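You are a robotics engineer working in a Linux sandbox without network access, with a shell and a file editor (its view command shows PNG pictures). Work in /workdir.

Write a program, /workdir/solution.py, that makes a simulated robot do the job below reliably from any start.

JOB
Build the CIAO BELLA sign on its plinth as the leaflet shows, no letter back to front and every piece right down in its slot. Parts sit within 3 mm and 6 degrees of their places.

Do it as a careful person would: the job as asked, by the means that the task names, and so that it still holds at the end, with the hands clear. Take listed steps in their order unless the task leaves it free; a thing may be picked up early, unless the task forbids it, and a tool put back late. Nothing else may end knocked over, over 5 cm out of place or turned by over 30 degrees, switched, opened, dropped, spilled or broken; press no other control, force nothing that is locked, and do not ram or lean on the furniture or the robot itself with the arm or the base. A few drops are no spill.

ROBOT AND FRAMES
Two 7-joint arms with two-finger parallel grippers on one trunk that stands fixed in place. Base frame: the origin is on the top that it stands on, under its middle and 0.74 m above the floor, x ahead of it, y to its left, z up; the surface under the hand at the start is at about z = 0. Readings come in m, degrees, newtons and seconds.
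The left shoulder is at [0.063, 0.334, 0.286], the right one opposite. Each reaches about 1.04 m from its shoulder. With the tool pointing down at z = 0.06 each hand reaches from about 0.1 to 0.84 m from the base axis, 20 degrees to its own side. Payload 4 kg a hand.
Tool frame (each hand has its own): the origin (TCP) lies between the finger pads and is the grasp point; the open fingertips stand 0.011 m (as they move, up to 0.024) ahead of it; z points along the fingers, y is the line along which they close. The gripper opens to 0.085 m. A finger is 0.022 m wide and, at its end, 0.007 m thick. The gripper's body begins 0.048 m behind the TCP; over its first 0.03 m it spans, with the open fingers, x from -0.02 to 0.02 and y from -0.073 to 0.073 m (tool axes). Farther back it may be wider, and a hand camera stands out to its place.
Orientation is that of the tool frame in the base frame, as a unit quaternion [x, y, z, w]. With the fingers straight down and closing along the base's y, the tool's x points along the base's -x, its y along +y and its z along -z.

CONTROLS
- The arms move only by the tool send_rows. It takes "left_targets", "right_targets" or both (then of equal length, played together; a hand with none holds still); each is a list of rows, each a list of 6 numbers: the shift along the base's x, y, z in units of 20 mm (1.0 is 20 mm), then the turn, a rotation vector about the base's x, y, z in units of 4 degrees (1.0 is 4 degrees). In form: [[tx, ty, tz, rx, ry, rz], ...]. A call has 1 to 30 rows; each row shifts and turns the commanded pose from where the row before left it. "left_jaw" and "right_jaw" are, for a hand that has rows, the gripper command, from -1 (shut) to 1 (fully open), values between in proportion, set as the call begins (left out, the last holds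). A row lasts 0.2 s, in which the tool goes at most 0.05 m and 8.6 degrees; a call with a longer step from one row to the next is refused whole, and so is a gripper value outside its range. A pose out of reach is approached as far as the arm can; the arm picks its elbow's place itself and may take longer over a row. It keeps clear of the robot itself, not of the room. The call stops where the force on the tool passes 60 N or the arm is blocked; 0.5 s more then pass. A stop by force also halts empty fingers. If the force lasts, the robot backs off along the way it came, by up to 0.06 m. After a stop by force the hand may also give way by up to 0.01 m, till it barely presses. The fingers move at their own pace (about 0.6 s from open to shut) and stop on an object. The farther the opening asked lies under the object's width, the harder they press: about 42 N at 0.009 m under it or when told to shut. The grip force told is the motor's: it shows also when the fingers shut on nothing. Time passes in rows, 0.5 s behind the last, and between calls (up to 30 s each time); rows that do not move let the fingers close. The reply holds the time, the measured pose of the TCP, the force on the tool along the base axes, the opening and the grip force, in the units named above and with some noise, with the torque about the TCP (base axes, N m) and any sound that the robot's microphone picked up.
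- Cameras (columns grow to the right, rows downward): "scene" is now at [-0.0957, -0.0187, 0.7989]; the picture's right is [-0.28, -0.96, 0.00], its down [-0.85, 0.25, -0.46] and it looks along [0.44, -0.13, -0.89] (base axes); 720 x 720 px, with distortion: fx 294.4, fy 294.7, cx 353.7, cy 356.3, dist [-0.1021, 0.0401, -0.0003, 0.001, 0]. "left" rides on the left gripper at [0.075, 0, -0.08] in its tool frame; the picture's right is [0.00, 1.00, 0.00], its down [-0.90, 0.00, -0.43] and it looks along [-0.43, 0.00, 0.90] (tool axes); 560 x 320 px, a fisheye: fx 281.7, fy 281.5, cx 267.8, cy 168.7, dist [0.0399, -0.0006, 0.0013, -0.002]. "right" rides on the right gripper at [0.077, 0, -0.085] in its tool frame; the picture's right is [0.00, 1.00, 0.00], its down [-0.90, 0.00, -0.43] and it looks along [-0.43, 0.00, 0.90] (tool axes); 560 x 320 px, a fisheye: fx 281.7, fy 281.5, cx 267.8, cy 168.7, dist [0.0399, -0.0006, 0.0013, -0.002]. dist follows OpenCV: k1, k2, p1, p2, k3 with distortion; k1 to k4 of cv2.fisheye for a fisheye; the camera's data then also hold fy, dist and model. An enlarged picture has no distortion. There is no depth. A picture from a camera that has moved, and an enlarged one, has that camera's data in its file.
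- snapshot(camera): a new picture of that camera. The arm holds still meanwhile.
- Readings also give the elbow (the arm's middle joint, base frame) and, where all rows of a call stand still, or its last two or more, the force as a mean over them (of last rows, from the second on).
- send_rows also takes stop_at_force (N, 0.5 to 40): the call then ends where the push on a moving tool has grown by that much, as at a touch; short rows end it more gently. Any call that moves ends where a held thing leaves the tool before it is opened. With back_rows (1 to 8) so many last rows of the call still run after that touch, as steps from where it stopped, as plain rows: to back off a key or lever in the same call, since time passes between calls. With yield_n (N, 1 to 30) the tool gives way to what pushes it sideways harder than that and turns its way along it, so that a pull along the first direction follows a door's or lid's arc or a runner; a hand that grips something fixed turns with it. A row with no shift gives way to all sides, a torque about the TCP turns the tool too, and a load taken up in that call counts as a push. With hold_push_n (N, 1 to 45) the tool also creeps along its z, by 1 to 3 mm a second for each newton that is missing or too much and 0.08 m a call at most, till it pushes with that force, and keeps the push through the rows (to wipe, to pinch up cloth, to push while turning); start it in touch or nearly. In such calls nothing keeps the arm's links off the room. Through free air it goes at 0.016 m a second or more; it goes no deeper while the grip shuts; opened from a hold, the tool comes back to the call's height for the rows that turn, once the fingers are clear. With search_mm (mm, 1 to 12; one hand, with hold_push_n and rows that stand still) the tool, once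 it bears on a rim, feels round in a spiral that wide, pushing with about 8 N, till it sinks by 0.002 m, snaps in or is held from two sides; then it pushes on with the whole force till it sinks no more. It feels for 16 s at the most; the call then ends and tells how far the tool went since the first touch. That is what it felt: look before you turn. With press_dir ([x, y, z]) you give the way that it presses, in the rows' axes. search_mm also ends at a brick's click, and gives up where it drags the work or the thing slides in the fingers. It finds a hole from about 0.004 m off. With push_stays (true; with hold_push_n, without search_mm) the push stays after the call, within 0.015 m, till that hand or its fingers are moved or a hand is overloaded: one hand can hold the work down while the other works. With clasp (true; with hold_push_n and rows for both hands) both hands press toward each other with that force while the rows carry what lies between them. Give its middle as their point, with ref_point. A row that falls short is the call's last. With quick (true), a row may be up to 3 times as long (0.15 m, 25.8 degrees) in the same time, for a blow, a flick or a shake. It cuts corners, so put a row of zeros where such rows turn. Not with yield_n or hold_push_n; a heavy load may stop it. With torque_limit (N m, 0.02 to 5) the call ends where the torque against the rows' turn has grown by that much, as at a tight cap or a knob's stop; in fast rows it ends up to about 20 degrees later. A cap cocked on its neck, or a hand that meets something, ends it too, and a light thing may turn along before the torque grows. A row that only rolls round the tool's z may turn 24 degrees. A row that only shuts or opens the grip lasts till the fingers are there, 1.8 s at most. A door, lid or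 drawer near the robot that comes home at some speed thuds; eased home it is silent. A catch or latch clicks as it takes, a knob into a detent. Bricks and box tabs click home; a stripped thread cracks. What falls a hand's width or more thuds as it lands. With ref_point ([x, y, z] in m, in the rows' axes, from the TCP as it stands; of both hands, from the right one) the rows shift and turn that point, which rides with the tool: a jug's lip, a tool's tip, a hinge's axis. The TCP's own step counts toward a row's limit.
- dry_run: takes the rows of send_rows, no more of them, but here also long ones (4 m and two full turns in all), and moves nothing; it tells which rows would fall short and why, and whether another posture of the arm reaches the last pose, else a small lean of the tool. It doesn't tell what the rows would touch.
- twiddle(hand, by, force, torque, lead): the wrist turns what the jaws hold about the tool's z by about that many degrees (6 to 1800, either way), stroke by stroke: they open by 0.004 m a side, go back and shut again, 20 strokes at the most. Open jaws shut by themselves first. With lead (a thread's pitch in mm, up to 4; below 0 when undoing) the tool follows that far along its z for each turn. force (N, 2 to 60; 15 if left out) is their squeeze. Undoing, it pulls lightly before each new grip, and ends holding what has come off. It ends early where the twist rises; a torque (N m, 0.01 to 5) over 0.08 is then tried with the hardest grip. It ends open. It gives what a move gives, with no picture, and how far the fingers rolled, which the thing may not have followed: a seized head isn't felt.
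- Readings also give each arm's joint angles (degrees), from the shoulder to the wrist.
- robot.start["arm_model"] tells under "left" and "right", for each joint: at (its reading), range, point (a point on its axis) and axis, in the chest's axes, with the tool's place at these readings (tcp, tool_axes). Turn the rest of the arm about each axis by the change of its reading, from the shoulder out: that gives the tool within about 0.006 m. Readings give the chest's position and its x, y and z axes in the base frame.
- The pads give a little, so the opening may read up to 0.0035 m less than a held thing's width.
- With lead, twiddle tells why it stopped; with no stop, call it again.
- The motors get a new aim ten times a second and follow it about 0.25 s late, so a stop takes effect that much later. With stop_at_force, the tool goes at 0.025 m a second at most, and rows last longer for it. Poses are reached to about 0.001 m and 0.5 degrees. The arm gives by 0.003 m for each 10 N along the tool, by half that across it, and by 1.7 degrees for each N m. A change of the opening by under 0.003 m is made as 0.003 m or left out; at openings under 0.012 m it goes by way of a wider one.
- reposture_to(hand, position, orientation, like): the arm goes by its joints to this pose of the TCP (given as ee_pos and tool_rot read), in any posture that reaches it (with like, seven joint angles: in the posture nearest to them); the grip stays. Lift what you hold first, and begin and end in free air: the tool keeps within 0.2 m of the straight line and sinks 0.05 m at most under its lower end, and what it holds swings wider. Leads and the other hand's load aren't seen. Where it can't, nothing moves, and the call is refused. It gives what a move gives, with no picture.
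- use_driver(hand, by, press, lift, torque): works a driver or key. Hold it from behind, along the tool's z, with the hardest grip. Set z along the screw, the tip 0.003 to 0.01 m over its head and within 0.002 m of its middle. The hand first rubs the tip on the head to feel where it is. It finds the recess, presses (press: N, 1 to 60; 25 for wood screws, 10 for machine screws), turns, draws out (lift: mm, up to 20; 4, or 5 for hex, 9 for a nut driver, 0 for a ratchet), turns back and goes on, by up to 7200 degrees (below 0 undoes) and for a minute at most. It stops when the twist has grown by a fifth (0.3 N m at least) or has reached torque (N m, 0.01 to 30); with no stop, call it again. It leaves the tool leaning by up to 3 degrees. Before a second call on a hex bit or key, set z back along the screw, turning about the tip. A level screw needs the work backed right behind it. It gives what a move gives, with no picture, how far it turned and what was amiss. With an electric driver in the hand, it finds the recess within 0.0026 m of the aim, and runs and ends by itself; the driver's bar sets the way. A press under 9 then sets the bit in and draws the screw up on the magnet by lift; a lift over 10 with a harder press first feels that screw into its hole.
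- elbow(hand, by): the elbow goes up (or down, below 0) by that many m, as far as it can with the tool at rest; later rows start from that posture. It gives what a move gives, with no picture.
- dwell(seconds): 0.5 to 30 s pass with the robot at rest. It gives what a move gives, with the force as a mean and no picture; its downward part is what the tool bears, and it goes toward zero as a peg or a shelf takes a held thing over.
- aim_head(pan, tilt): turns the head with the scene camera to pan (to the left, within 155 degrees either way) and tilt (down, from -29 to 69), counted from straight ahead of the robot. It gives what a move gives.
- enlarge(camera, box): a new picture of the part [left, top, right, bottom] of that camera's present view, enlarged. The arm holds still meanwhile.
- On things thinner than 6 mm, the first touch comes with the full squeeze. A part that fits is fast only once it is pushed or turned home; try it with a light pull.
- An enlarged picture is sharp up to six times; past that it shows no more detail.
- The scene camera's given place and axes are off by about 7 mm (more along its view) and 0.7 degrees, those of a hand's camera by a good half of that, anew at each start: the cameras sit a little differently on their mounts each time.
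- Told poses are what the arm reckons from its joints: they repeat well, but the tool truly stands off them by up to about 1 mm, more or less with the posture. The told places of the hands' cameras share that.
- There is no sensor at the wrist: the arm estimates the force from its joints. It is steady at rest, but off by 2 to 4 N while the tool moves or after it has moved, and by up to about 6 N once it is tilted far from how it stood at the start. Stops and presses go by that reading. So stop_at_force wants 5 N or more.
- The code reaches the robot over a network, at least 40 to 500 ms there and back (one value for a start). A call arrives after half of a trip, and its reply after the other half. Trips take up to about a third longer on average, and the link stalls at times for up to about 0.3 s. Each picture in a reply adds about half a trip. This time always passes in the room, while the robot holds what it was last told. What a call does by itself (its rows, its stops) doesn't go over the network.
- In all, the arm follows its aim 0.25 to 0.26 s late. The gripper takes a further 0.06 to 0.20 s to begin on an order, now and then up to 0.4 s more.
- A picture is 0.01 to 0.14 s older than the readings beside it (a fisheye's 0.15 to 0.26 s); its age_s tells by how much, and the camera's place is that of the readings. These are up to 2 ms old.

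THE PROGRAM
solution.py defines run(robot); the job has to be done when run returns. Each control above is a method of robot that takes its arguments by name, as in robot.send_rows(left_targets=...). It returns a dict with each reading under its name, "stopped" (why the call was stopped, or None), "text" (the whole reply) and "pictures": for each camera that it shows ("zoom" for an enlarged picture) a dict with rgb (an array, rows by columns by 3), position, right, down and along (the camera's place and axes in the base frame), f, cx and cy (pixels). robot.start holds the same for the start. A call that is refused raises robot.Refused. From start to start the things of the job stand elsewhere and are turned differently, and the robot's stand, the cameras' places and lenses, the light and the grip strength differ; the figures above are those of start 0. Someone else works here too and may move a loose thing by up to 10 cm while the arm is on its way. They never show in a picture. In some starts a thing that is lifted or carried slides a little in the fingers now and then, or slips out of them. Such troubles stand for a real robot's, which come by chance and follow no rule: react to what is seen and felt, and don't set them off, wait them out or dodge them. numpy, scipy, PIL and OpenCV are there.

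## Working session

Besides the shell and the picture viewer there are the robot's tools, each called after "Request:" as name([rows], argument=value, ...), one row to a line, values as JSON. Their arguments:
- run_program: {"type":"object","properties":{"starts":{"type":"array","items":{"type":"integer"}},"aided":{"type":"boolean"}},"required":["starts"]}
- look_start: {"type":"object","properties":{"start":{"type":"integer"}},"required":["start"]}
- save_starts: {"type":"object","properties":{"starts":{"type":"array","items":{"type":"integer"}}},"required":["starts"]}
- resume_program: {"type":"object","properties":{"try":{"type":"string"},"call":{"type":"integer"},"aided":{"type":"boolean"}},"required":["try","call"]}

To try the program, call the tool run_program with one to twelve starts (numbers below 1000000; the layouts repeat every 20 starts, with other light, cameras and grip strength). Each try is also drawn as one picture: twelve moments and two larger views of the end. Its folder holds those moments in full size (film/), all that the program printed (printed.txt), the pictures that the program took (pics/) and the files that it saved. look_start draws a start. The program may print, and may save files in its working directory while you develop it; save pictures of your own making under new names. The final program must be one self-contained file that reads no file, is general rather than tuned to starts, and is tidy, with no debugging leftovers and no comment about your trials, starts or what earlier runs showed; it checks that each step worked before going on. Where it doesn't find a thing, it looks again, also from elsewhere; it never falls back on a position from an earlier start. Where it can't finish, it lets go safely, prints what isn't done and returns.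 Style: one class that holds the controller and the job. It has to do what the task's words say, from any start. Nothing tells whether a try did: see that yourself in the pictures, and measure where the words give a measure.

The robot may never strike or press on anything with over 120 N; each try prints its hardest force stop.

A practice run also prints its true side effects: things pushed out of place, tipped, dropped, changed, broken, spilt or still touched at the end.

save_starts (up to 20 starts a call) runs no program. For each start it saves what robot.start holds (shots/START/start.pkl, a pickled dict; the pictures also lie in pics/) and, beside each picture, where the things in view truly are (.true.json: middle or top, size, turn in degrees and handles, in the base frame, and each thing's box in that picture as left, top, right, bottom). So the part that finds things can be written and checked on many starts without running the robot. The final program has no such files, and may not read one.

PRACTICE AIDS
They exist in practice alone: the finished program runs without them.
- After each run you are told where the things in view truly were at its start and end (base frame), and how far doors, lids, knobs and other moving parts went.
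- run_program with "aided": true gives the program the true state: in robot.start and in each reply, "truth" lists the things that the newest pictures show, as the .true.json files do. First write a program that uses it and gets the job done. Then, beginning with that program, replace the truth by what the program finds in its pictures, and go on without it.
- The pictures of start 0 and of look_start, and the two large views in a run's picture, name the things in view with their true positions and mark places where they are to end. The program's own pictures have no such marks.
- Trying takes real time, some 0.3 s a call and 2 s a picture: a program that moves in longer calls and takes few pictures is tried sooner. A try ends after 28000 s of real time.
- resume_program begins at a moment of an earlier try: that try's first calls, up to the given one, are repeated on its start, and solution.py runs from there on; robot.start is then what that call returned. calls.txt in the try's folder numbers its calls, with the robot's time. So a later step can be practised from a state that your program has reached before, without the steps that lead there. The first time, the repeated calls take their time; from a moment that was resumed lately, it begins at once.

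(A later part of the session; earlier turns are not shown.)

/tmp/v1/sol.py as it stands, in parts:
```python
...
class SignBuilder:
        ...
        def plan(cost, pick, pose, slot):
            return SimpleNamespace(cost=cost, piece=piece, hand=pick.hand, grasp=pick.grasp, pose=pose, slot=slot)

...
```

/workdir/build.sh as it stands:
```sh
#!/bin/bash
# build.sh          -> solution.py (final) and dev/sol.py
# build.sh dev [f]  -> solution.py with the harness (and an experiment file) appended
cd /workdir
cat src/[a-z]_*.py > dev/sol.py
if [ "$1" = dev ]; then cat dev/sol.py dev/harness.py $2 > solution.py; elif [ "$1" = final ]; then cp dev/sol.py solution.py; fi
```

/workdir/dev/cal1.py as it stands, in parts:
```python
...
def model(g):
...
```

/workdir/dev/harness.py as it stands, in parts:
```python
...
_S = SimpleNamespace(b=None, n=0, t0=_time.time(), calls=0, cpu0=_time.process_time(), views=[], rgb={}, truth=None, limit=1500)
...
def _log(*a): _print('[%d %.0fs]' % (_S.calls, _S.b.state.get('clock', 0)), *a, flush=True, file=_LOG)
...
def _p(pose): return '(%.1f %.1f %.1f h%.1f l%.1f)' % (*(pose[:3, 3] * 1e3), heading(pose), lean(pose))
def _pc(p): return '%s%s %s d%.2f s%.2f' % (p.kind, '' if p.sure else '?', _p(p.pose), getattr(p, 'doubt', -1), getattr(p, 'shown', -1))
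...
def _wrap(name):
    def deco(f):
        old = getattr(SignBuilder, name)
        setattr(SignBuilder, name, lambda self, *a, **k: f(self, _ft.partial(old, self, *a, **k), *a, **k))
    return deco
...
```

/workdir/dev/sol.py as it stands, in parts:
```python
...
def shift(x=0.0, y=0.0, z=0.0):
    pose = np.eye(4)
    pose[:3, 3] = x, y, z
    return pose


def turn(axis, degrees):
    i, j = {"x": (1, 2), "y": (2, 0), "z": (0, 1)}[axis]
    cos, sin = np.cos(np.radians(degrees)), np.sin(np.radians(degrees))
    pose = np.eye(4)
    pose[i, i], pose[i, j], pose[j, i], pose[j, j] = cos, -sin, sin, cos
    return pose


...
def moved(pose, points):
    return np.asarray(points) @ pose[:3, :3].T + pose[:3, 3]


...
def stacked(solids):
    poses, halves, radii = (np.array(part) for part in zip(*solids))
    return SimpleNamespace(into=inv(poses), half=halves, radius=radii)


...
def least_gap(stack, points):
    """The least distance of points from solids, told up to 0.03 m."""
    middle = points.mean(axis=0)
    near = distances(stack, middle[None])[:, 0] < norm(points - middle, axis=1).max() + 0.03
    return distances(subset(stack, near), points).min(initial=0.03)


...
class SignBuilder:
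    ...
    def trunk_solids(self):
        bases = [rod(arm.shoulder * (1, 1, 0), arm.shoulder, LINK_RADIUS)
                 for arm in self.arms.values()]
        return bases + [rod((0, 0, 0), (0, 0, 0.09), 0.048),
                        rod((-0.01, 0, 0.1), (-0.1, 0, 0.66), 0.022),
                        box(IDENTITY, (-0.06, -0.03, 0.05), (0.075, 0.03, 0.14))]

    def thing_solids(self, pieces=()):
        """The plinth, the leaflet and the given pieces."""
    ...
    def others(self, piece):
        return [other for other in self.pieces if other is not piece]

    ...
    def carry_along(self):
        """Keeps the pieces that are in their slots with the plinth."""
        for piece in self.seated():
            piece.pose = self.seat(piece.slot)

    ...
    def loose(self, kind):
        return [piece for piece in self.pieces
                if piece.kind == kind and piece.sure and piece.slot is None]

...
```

Request:
resume_program(try="017_start11", call=70)

```text
start 11: the program ran to its end; ended at 254 s after 57 calls; force stops 0; side effects: none; picture: runs/020_start11/film.png
truly, at the start (base frame, m): pink b letter middle [0.301, -0.293, 0.046], turned -88.0 degrees; pink e letter middle [0.209, 0.309, 0.046], turned 113.0 degrees; pink l letter middle [0.374, -0.223, 0.046], turned -88.0 degrees; pink l letter middle [0.252, 0.401, 0.046], turned 113.0 degrees; pink a letter middle [0.377, -0.359, 0.046], turned -88.0 degrees; wooden lemon middle [0.443, -0.074, 0.036], turned -26.0 degrees; blue c letter middle [0.278, 0.338, 0.046], turned 113.0 degrees; blue i letter middle [0.299, -0.225, 0.046], turned -88.0 degrees; blue a letter middle [0.156, 0.434, 0.046], turned -67.0 degrees; blue o letter middle [0.183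, 0.372, 0.046], turned -67.0 degrees; wooden lemon middle [0.171, 0.101, 0.036], turned -168.0 degrees; leaflet middle [0.617, -0.015, 0.133], turned -89.0 degrees; stepped sign plinth middle [0.308, 0.04, 0.046], turned -90.0 degrees; slotted letter holder middle [0.338, -0.292, 0.011], turned -88.0 degrees
truly, at the end (base frame, m): pink b letter middle [0.3, -0.293, 0.046], turned -88.0 degrees; pink e letter middle [0.209, 0.309, 0.046], turned 113.0 degrees; pink l letter middle [0.275, 0.04, 0.05], turned -90.0 degrees; pink l letter middle [0.252, 0.401, 0.046], turned 113.0 degrees; pink a letter middle [0.377, -0.359, 0.046], turned -90.0 degrees; wooden lemon middle [0.443, -0.074, 0.036], turned -26.0 degrees; blue c letter middle [0.278, 0.338, 0.046], turned 113.0 degrees; blue i letter middle [0.298, -0.225, 0.046], turned -88.0 degrees; blue a letter middle [0.156, 0.434, 0.046], turned -67.0 degrees; blue o letter middle [0.183, 0.372, 0.046], turned -67.0 degrees; wooden lemon middle [0.171, 0.101, 0.036], turned -168.0 degrees; square green bottle middle [0.264, -0.835, 0.05], turned -70.0 degrees; slotted letter holder middle [0.217, 0.386, 0.011], turned -67.0 degrees; square yellow bottle middle [0.369, -0.835, 0.05], turned -82.0 degrees; square blue bottle middle [0.264, -0.925, 0.05], turned -102.0 degrees
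pink L SEATED 2
```

```bash
cd /workdir; for d in 019_start1 018_start19; do grep -v "survey\|reposture\|  rec" runs/$d/log.txt | cut -c1-200; done
```

```text
[251 558s]   forget pink L (223.0 -67.8 25.5 h-90.2 l0.0) d1.41 s1.00
[251 558s]   UNSEATED pink L (223.0 -67.8 25.5 h-90.2 l0.0) d1.41 s1.00 (0.0 0.0 0.0 h-0.0 l0.0)
[252 558s]   + scene pink L? (186.3 134.3 15.7 h-3.1 l94.9) d0.13 s0.88 
[252 558s]   + scene blue I (235.2 119.9 50.8 h-96.3 l102.5) d0.13 s0.97 
[252 558s]   check L0.09 L1.41
[252 558s] plans 0 cpu 1 blue I (235.2 119.9 50.8 h-96.3 l102.5) d0.13 s0.97
[257 595s] APPROACH True blue I (235.2 119.9 50.8 h-96.3 l102.5) d0.13 s0.97 right lean 0 w0 cost -2.0 (218.0 130.0 50.8 h-96.3 l102.5) [ 68.  33.  -2.  90.   1.  57. 110.]
[258 595s]   loose blue I (235.7 119.8 50.3 h-96.1 l102.4) d0.11 s0.96 moved [ 0.5 -0.4  0. ]
[259 598s]   follow  off [ 0.   0.7 -0.1] F [-1.6, -0.8, 0.2] w 0.0 26.8 3.1s
[261 601s]   follow 5 STOP off [-0.4  1.1  9.3] F [-1.0, -3.0, 1.5] w 0.0 26.4 1.9s
[262 603s]   follow 5 [0, 0, -1]  off [-0.3 -1.1 -3.4] F [1.6, -3.3, 0.2] w 0.0 26.9 2.2s
[263 605s]   forget blue I (235.7 119.8 50.3 h-96.1 l102.4) d0.11 s0.96
[269 616s]   + scene blue I (235.3 120.2 51.0 h-90.6 l102.8) d0.14 s0.97 
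[269 616s]   check L0.08
[269 616s] plans 0 cpu 1 blue I (235.3 120.2 51.0 h-90.6 l102.8) d0.14 s0.97
[273 632s] APPROACH True pink E (201.6 240.9 19.8 h98.7 l0.2) d0.09 s1.00 left lean 22 w16 cost 4.0 (380.0 410.0 16.0 h-90.0 l0.0) [ 52.  15.  -2. 134.  14.  52.  18.]
[274 632s]   loose pink E (200.1 240.2 22.0 h97.3 l0.0) d0.06 s0.67 moved [-0.4  1.6  2.3]
[277 638s]   follow  off [0.  0.1 0.2] F [0.4, -1.3, 1.8] w 0.016 32.8 1.5s
[283 649s]   held d0.10 slid [ 1.1 -0.1 -0.6] [ 0.2  0.1 -0. ] 
[285 654s]   follow 7 STOP off [0.  0.1 4.8] F [0.1, -0.1, 2.8] w 0.016 32.6 2.5s
[287 654s]   held d0.07 slid [-0.1 -0.2  0. ] [-0.  -0.1 -0.1] 
[293 662s]   check L0.08
[293 662s] plans 0 cpu 1 blue I (235.3 120.2 51.0 h-90.6 l102.8) d0.14 s0.97
[297 679s] APPROACH True blue I (235.3 120.2 51.0 h-90.6 l102.8) d0.14 s0.97 right lean 0 w0 cost -2.0 (183.2 90.3 51.0 h-90.6 l102.8) [ 68.  33.  -1.  90.   0.  57. 111.]
[298 679s]   loose blue I (235.3 120.3 50.1 h-91.2 l102.8) d0.11 s0.97 moved [ 0.8 -0.   0.3]
[299 681s]   follow  off [-0.1 -0.1 -0.3] F [-0.3, -2.0, 0.7] w 0.0 26.5 2.3s
[301 684s]   follow 5 STOP off [0.5 0.  9.5] F [-1.5, -0.8, 0.5] w 0.0 26.3 1.8s
[302 689s]   follow 5 [0, 0, -1]  off [-1.2  0.3 -9.4] F [0.5, -0.9, 1.0] w 0.0 26.7 5.0s
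[303 691s]   forget blue I (235.3 120.3 50.1 h-91.2 l102.8) d0.11 s0.97
[308 702s]   forget pink L? (186.3 134.3 15.7 h-3.1 l94.9) d0.13 s0.88
[309 702s]   + scene pink L (164.4 134.1 9.1 h-31.2 l91.0) d0.10 s1.00 
[309 702s]   + scene blue I (205.8 110.7 33.7 h-4.0 l91.3) d0.16 s0.97 
[309 702s]   check L0.09
[309 702s] plans 3 cpu 6 blue I (205.8 110.7 33.7 h-4.0 l91.3) d0.16 s0.97
[313 726s] APPROACH True blue I (205.8 110.7 33.7 h-4.0 l91.3) d0.16 s0.97 right lean 1 w6 cost 9.2 (420.0 -238.0 9.0 h180.0 l90.0) [73. 34. -3. 98.  3. 50. 98.]
[314 726s]   loose blue I (206.3 110.8 33.0 h-3.9 l91.1) d0.11 s0.91 moved [0.5 0.7 0.1]
[317 733s]   follow  off [0.3 0.  0. ] F [-0.2, -3.1, 1.0] w 0.0059 31.2 1.7s
[323 744s]   held d0.25 slid [ 1.4 -1.6  0.7] [-0.1 -0.3  2.1] 
[325 752s]   follow 7 STOP off [0.3 0.1 5.1] F [0.2, 0.0, 1.0] w 0.0059 31.3 2.6s
[327 752s]   held d0.31 slid [ 0.3 -0.1 -0. ] [-0.3  0.1  0.1] 
[334 766s]   check L0.09
[337 776s] APPROACH True blue I (420.0 -238.1 9.0 h180.0 l90.0) d0.31 s0.94 right lean 45 w50 cost 7.1 (540.0 -270.0 16.0 h30.0 l0.0) [-10.  42.  16. 119. -60.  64. -16.]
[338 776s]   loose blue I (421.1 -237.5 8.7 h180.0 l90.5) d0.03 s0.93 moved [-1.1  0.3 -0.6]
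[341 783s]   follow  off [-0.3  0.5 -0.2] F [-1.9, -1.9, -1.9] w 0.05 32.8 1.8s
[346 792s]   held d0.27 slid [-0.1 -0.4 -2.5] [-0.9 -1.  -0.2] 
[348 799s]   follow 7  off [0.9 0.5 2.5] F [-1.4, -1.5, 3.7] w 0.05 32.5 2.3s
[350 799s]   held d0.26 slid [ 0.1 -0.   0.6] [ 0.6 -0.1 -0.2] 
[351 803s]   follow 7  off [1.  0.6 3. ] F [-1.4, -2.6, 5.5] w 0.05 33.3 4.2s
[353 803s]   held d0.27 slid [-0.  -0.   0.1] [-0.3 -0.1  0.1] 
[354 808s]   follow 7  off [1.  0.6 3.2] F [-1.6, -1.6, 7.0] w 0.05 32.9 4.4s
[356 808s]   held d0.27 slid [ 0.1  0.1 -0.2] [ 0.1  0.  -0. ] 
[362 819s]   check L0.08
[365 829s] APPROACH True blue I (541.0 -269.2 16.0 h30.0 l0.0) d0.27 s0.98 right lean 0 w16 cost 1.3 ('high', 2) [ -3.  36. -16.  93.  12.  53.  13.]
[366 829s]   loose blue I (540.1 -270.9 16.0 h30.6 l0.1) d0.13 s0.99 moved [-1.6 -1.  -0. ]
[369 836s]   follow  off [-0.3 -0.4 -0.1] F [-1.3, -2.2, 1.2] w 0.016 32.7 1.6s
[375 844s]   held d0.21 slid [2.6 0.4 0.7] [ 0.2 -0.8 -0.1] in slot (-2.3 -2.1 96.0 h-180.0 l0.5) plinth moved [-0.4  1.2  0.2] agree [0.92 0.99]
[378 850s]   held d0.22 slid [-0.7 -0.3 -0.2] [-0.1  0.5 -0.1] in slot (0.2 0.1 45.8 h179.9 l0.2) plinth moved [0.8 0.1 0.4] agree [0.94 0.98]
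[380 857s]   follow 6  off [ 0.  -0.3  2. ] F [-1.1, -2.6, 4.2] w 0.016 32.4 1.9s
[381 858s]   follow [0, 0, -1] 10  off [ 0.2 -0.1  1.4] F [-2.1, -4.0, 11.1] w 0.016 32.5 1.3s
[388 871s]   check L0.09 I0.10
[388 871s] blue I SEATED 6
[177 355s]   + scene blue A (288.1 55.0 51.1 h-104.4 l107.1) d0.09 s0.97 
[177 355s]   check A0.11
[177 355s] plans 0 cpu 1 blue A (288.1 55.0 51.1 h-104.4 l107.1) d0.09 s0.97
[182 379s] APPROACH True blue A (288.1 55.0 51.1 h-104.4 l107.1) d0.09 s0.97 left lean 0 w0 cost -1.8 (228.1 54.9 51.1 h-104.4 l107.1) [ 51.  17.   2. 117.  -1.  46. 132.]
[183 379s]   loose blue A (288.8 55.1 50.1 h-103.5 l106.9) d0.08 s0.97 moved [ 0.9 -0.7  0.5]
[184 382s]   follow  off [0.2 0.  0.4] F [-0.8, -0.1, 1.4] w 0.0 26.0 2.1s
[186 385s]   follow 5 STOP off [ 0.6 -0.5 10.1] F [-1.1, 1.8, 3.3] w 0.0 26.2 1.7s
[187 389s]   follow 5 [0, 0, -1]  off [ -0.4   0.4 -11.6] F [1.2, 0.8, 0.5] w 0.0 25.8 4.7s
[188 391s]   forget blue A (288.8 55.1 50.1 h-103.5 l106.9) d0.08 s0.97
[194 400s]   + scene blue A (253.9 59.9 35.0 h153.6 l91.0) d0.14 s0.96 
[194 400s]   check A0.11
[199 421s] APPROACH True blue A (253.9 59.9 35.0 h153.6 l91.0) d0.14 s0.96 right lean 1 w24 cost 9.9 (244.0 342.3 9.0 h150.0 l90.0) [ 63.  29.  -1. 107.   2.  45.  -2.]
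[200 421s]   loose blue A (254.8 59.8 34.7 h153.5 l90.9) d0.12 s0.98 moved [-0.9 -0.3  0.4]
[203 427s]   follow  off [ 0.1 -0.4  0.2] F [-1.0, 0.5, 0.8] w 0.024 31.8 1.7s
[208 432s]   held d0.18 slid [-0.5  0.5  1.1] [-3.   1.4 -0.1] 
[210 437s]   follow 7 STOP off [0.4 0.  4.2] F [-1.5, 0.7, 1.8] w 0.024 31.6 2.6s
[212 437s]   held d0.15 slid [-0.3 -0.4  0.6] [-2.8 -0.3 -0.1] 
[219 454s]   check A0.12
[222 463s] APPROACH True blue A (244.9 342.7 9.0 h150.0 l90.0) d0.15 s0.97 left lean 45 w50 cost 7.4 (540.0 170.0 16.0 h-30.0 l0.0) [-17.  42.  26. 123. -31.  69.   8.]
[223 463s]   loose blue A (244.2 343.0 8.1 h149.8 l89.8) d0.26 s0.88 moved [ 0.8 -0.9 -0.1]
[226 469s]   follow  off [0.1 0.1 0. ] F [2.1, 0.2, 1.6] w 0.0499 31.9 1.5s
[231 478s]   held d0.36 slid [ 0.2  0.4 -1.7] [ 1.4 -0.1 -0.2] 
[233 486s]   follow 7 STOP off [ 0.1 -0.2  3.8] F [0.2, -0.2, 3.2] w 0.0499 31.5 2.5s
[235 486s]   held d0.41 slid [-0.  -0.7 -2. ] [-0.1  0.  -0.1] 
[241 497s]   check A0.11
[241 497s] plans 3 cpu 8 blue A (539.8 169.3 16.0 h-30.0 l0.0) d0.41 s0.99
[244 513s] APPROACH True blue A (539.8 169.3 16.0 h-30.0 l0.0) d0.41 s0.99 left lean 0 w16 cost 1.3 ('high', 3) [  8.  38. -18.  88.  13.  56.   1.]
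[245 513s]   loose blue A (541.1 170.5 15.9 h-28.6 l0.1) d0.09 s0.99 moved [ 0.5  1.7 -0.1]
[248 519s]   follow  off [-0.2  0.2  0.5] F [1.5, -0.4, 1.9] w 0.016 32.1 1.7s
[254 527s]   held d0.11 slid [-0.   1.1  0.1] [0.2 0.8 0. ] in slot (-0.1 0.6 96.6 h0.3 l1.0) plinth moved [-0.4  0.3 -0.4] agree [0.98 0.97]
[257 530s]   held d0.12 slid [ 0.2 -0.2  0.5] [-0.2 -0.7 -0.2] in slot (-0.2 0.0 45.4 h-0.5 l0.9) plinth moved [ 0.1 -0.3  0.3] agree [0.99 0.98]
[259 535s]   follow 6 STOP off [ 0.6 -0.3  3.5] F [0.5, 0.7, 1.1] w 0.016 31.3 2.1s
[260 536s]   follow [0, 0, -1] 10  off [ 0.  -0.2 -0.1] F [-1.0, 2.7, 9.9] w 0.016 32.0 1.3s
[267 549s]   check A0.11 A0.17
[267 549s] blue A SEATED 4
```

```bash
cd /workdir; grep -n "lemon\|DROP\|APPROACH\|Setback" runs/017_start0/log.txt | cut -c1-200 | head -50; grep -n -B3 -A6 "lemon has moved" runs/013_start3/log.txt | cut -c1-200
```

```text
24:[50 98s]   + scene yellow lemon (388.7 -431.4 16.0 h66.2 l0.1) d0.10 s0.94 
25:[51 98s]   + scene yellow lemon (201.1 207.4 16.9 h130.4 l0.1) d0.07 s0.96 
36:[65 177s] APPROACH True pink A (283.6 -548.5 20.6 h115.9 l0.1) d0.12 s1.00 right lean 0 w16 cost 4.5 (460.0 30.0 16.0 h90.0 l0.0) [-37.  16.  10. 125.  -4.  39. -15.]
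39:[72 189s] DROP pink A (243.6 -517.9 125.5 h127.3 l7.4)
41:[74 192s] Setback: the pink A slipped out of the fingers.
47:[83 212s] APPROACH True pink A (314.8 -685.7 9.0 h4.4 l90.3) d0.03 s1.00 right lean 35 w50 cost 12.1 (380.0 -650.0 16.0 h120.0 l0.0) [-36.  31.   0. 136. 113.  28.  20.]
52:[90 230s] Setback: the pink A slipped out of the fingers.
72:[113 295s] APPROACH True pink A (378.6 -744.1 10.0 h48.6 l91.2) d0.16 s1.00 right lean 1 w24 cost 9.7 (364.0 -677.7 9.0 h150.0 l90.0) [-67.  43. -23.  90.  20.  52.  -4.]
77:[120 307s] Setback: the pink A slipped out of the fingers.
90:[138 353s] APPROACH True pink A (281.4 -721.0 7.3 h76.8 l90.0) d0.07 s0.98 right lean 45 w50 cost 10.3 (500.0 -530.0 16.0 h150.0 l0.0) [-34.  62.  23.  65.   7.  91.  36.]
98:[161 397s] APPROACH True pink A (500.1 -530.5 16.0 h150.0 l0.0) d0.23 s1.00 right lean 12 w16 cost 3.5 ('low', 4) [-21.  28.   4. 108.  -2.  33.  -4.]
110:[187 453s] APPROACH True blue C (385.3 115.6 20.3 h65.0 l0.2) d0.12 s0.98 left lean 0 w16 cost 1.1 ('high', 1) [  34.   24.   -1.  112.    1.   45. -100.]
114:[195 473s] DROP blue C (272.6 -35.6 103.4 h-94.9 l0.2)
116:[197 476s] Setback: the blue C slipped out of the fingers.
135:[221 577s] APPROACH True blue C (276.7 22.7 38.2 h-170.1 l123.3) d0.25 s0.91 right lean 34 w50 cost 11.1 (444.0 57.7 9.0 h30.0 l90.0) [68. 51. -1. 75. 14. 85. 27.]
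151:[254 660s] APPROACH True blue C (445.1 58.3 9.0 h30.0 l90.0) d0.29 s0.95 right lean 45 w50 cost 7.0 (460.0 -10.0 16.0 h180.0 l0.0) [ 19.  52.  -3.  88. -50.  61. 133.]
165:[285 730s] APPROACH True blue C (460.8 -10.3 16.0 h180.0 l0.0) d0.30 s0.99 right lean 0 w16 cost 1.1 ('high', 1) [ 24.  40. -24.  85.  18.  58. 128.]
178:[314 796s] APPROACH True blue O (345.4 208.9 21.2 h65.2 l0.2) d0.11 s0.98 right lean 0 w16 cost 1.4 ('high', 4) [62. 49. -1. 62.  1. 69.  3.]
181:[321 809s] DROP blue O (359.0 314.9 70.9 h55.1 l32.9)
183:[323 813s] Setback: the blue O slipped out of the fingers.
201:[346 888s] APPROACH True blue O (257.4 171.6 25.2 h-125.5 l94.0) d0.23 s0.98 right lean 0 w0 cost 0.7 (241.6 284.0 25.2 h-125.5 l94.0) [ -93.  -51. -134.   72.  -36.   71.  -41.]
222:[371 960s] APPROACH True blue O (255.3 172.1 25.3 h-130.3 l94.4) d0.23 s0.97 right lean 0 w0 cost 0.7 (239.9 285.2 25.3 h-130.3 l94.4) [ -94.  -50. -138.   72.  -33.   70.  -43.]
236:[388 1008s] APPROACH True blue O (228.6 212.0 9.6 h119.4 l91.0) d0.16 s0.74 right lean 1 w50 cost 9.9 (244.0 282.3 9.0 h150.0 l90.0) [ 71.  49.  -0.  74.  -0.  58. -42.]
244:[408 1050s]   forget yellow lemon (201.1 207.4 16.9 h130.4 l0.1) d0.07 s0.96
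245:[409 1050s]   + scene yellow lemon (202.9 186.5 17.1 h122.2 l0.1) d0.04 s0.95 
248:[413 1063s] APPROACH True blue O (244.0 282.5 9.0 h150.0 l90.0) d0.35 s0.96 left lean 45 w50 cost 6.9 (460.0 30.0 16.0 h-30.0 l0.0) [-16.  40.  15. 128. -34.  61.   1.]
260:[439 1122s] APPROACH True blue O (460.4 29.4 16.0 h-30.0 l0.0) d0.33 s0.98 right lean 0 w16 cost 1.1 ('high', 4) [ 42.  40.   0.  81.   0.  59. -72.]
135-[322 577s] APPROACH True yellow lemon (412.2 -182.5 16.2 h42.2 l0.1) d0.15 s0.69 right lean 12 w16 cost 1.4 ('high', 0) [ 34.  32.  12. 103.  -3.  56.  21.]
136-[323 577s]   loose yellow lemon (413.6 -179.5 17.6 h41.8 l0.4) d0.20 s0.70 moved [3.1 1.3 1.4]
137-[326 581s]   loose yellow lemon (411.1 -182.0 12.2 h43.0 l0.7) d0.35 s0.71 moved [-3.5 -0.3 -5.4]
138:[326 581s] Setback: the yellow lemon has moved.
139-[331 592s] reposture right True [-18.  -2.  47.  99.   1.  82.  21.] -> [-65.   0.   0.  98.   0.  82.  22.]
140-[332 592s] survey (526.0 -84.0 0.0 h-94.0 l0.0) 0.72 (406.0 -516.0 0.0 h104.0 l0.0) 0.87 (286.0 160.0 0.0 h92.0 l0.0) 0.86
141-[335 604s] APPROACH True yellow lemon (411.1 -182.0 12.2 h43.0 l0.7) d0.35 s0.71 right lean 13 w16 cost 1.4 ('high', 0) [ 20.  33.  -7. 102.   8.  57.  11.]
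142-[336 604s]   loose yellow lemon (413.5 -180.6 16.1 h41.9 l0.4) d0.18 s0.71 moved [ 2.6 -0.6  3.9]
143-[339 609s]   loose yellow lemon (411.0 -181.9 13.9 h41.8 l3.2) d0.27 s0.76 moved [-2.7  0.7 -2.2]
144-[341 612s]   follow  off [ 0.  -0.2  0.1] F [-0.5, 0.2, 1.7] w 0.0158 21.7 1.5s
```

```bash
cd /workdir; cat > dev/x_shift.py <<'P'


# ---- experiment: in odd starts, beliefs are shifted as if someone had moved a thing
_N = int(_os.path.basename(_os.getcwd()).split('start')[-1]); _R = np.random.default_rng(_N); _S.limit = 1800
_S.moves = 0; _PIECE = set(_R.choice(12, 3, replace=False)); _PLINTH = set(_R.choice(12, 2, replace=False))
def _nudge(pose, turn_by):
    a, r = _R.uniform(0, 2 * np.pi), _R.choice([.012, .03, .06, .1])
    return shift(r * np.cos(a), r * np.sin(a)) @ pose @ turn('z', _R.uniform(-turn_by, turn_by))
if _N % 2:
    @_wrap('move_piece')
    def _(b, go, kind, slot):
        _S.moves += 1
        if _S.moves in _PIECE:
            for p in b.loose(kind):
                for _ in range(50):
                    new = _nudge(p.pose, 30)
                    if least_gap(stacked(b.thing_solids(b.others(p)) + b.trunk_solids()), moved(new, p.model.skin)) > .02:
                        _log('SHIFT', _pc(p), _p(new)); p.pose = new; break
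        return go()
    @_wrap('insert')
    def _(b, go, plan):
        if _S.moves in _PLINTH:
            new = _nudge(b.plinth.pose, 12); _log('SHIFT plinth', _p(b.plinth.pose), _p(new))
            plan.pose = new @ inv(b.plinth.pose) @ plan.pose; b.plinth.pose = new; b.carry_along()
        return go()
P
./build.sh dev dev/x_shift.py; cp -r src src_v5; rm -rf runs/010_*/dbg runs/013_*/dbg; (while true; do free -m | sed -n 2p; sleep 120; done > /tmp/mem.txt 2>&1 &)
```

```text
(no output)
```

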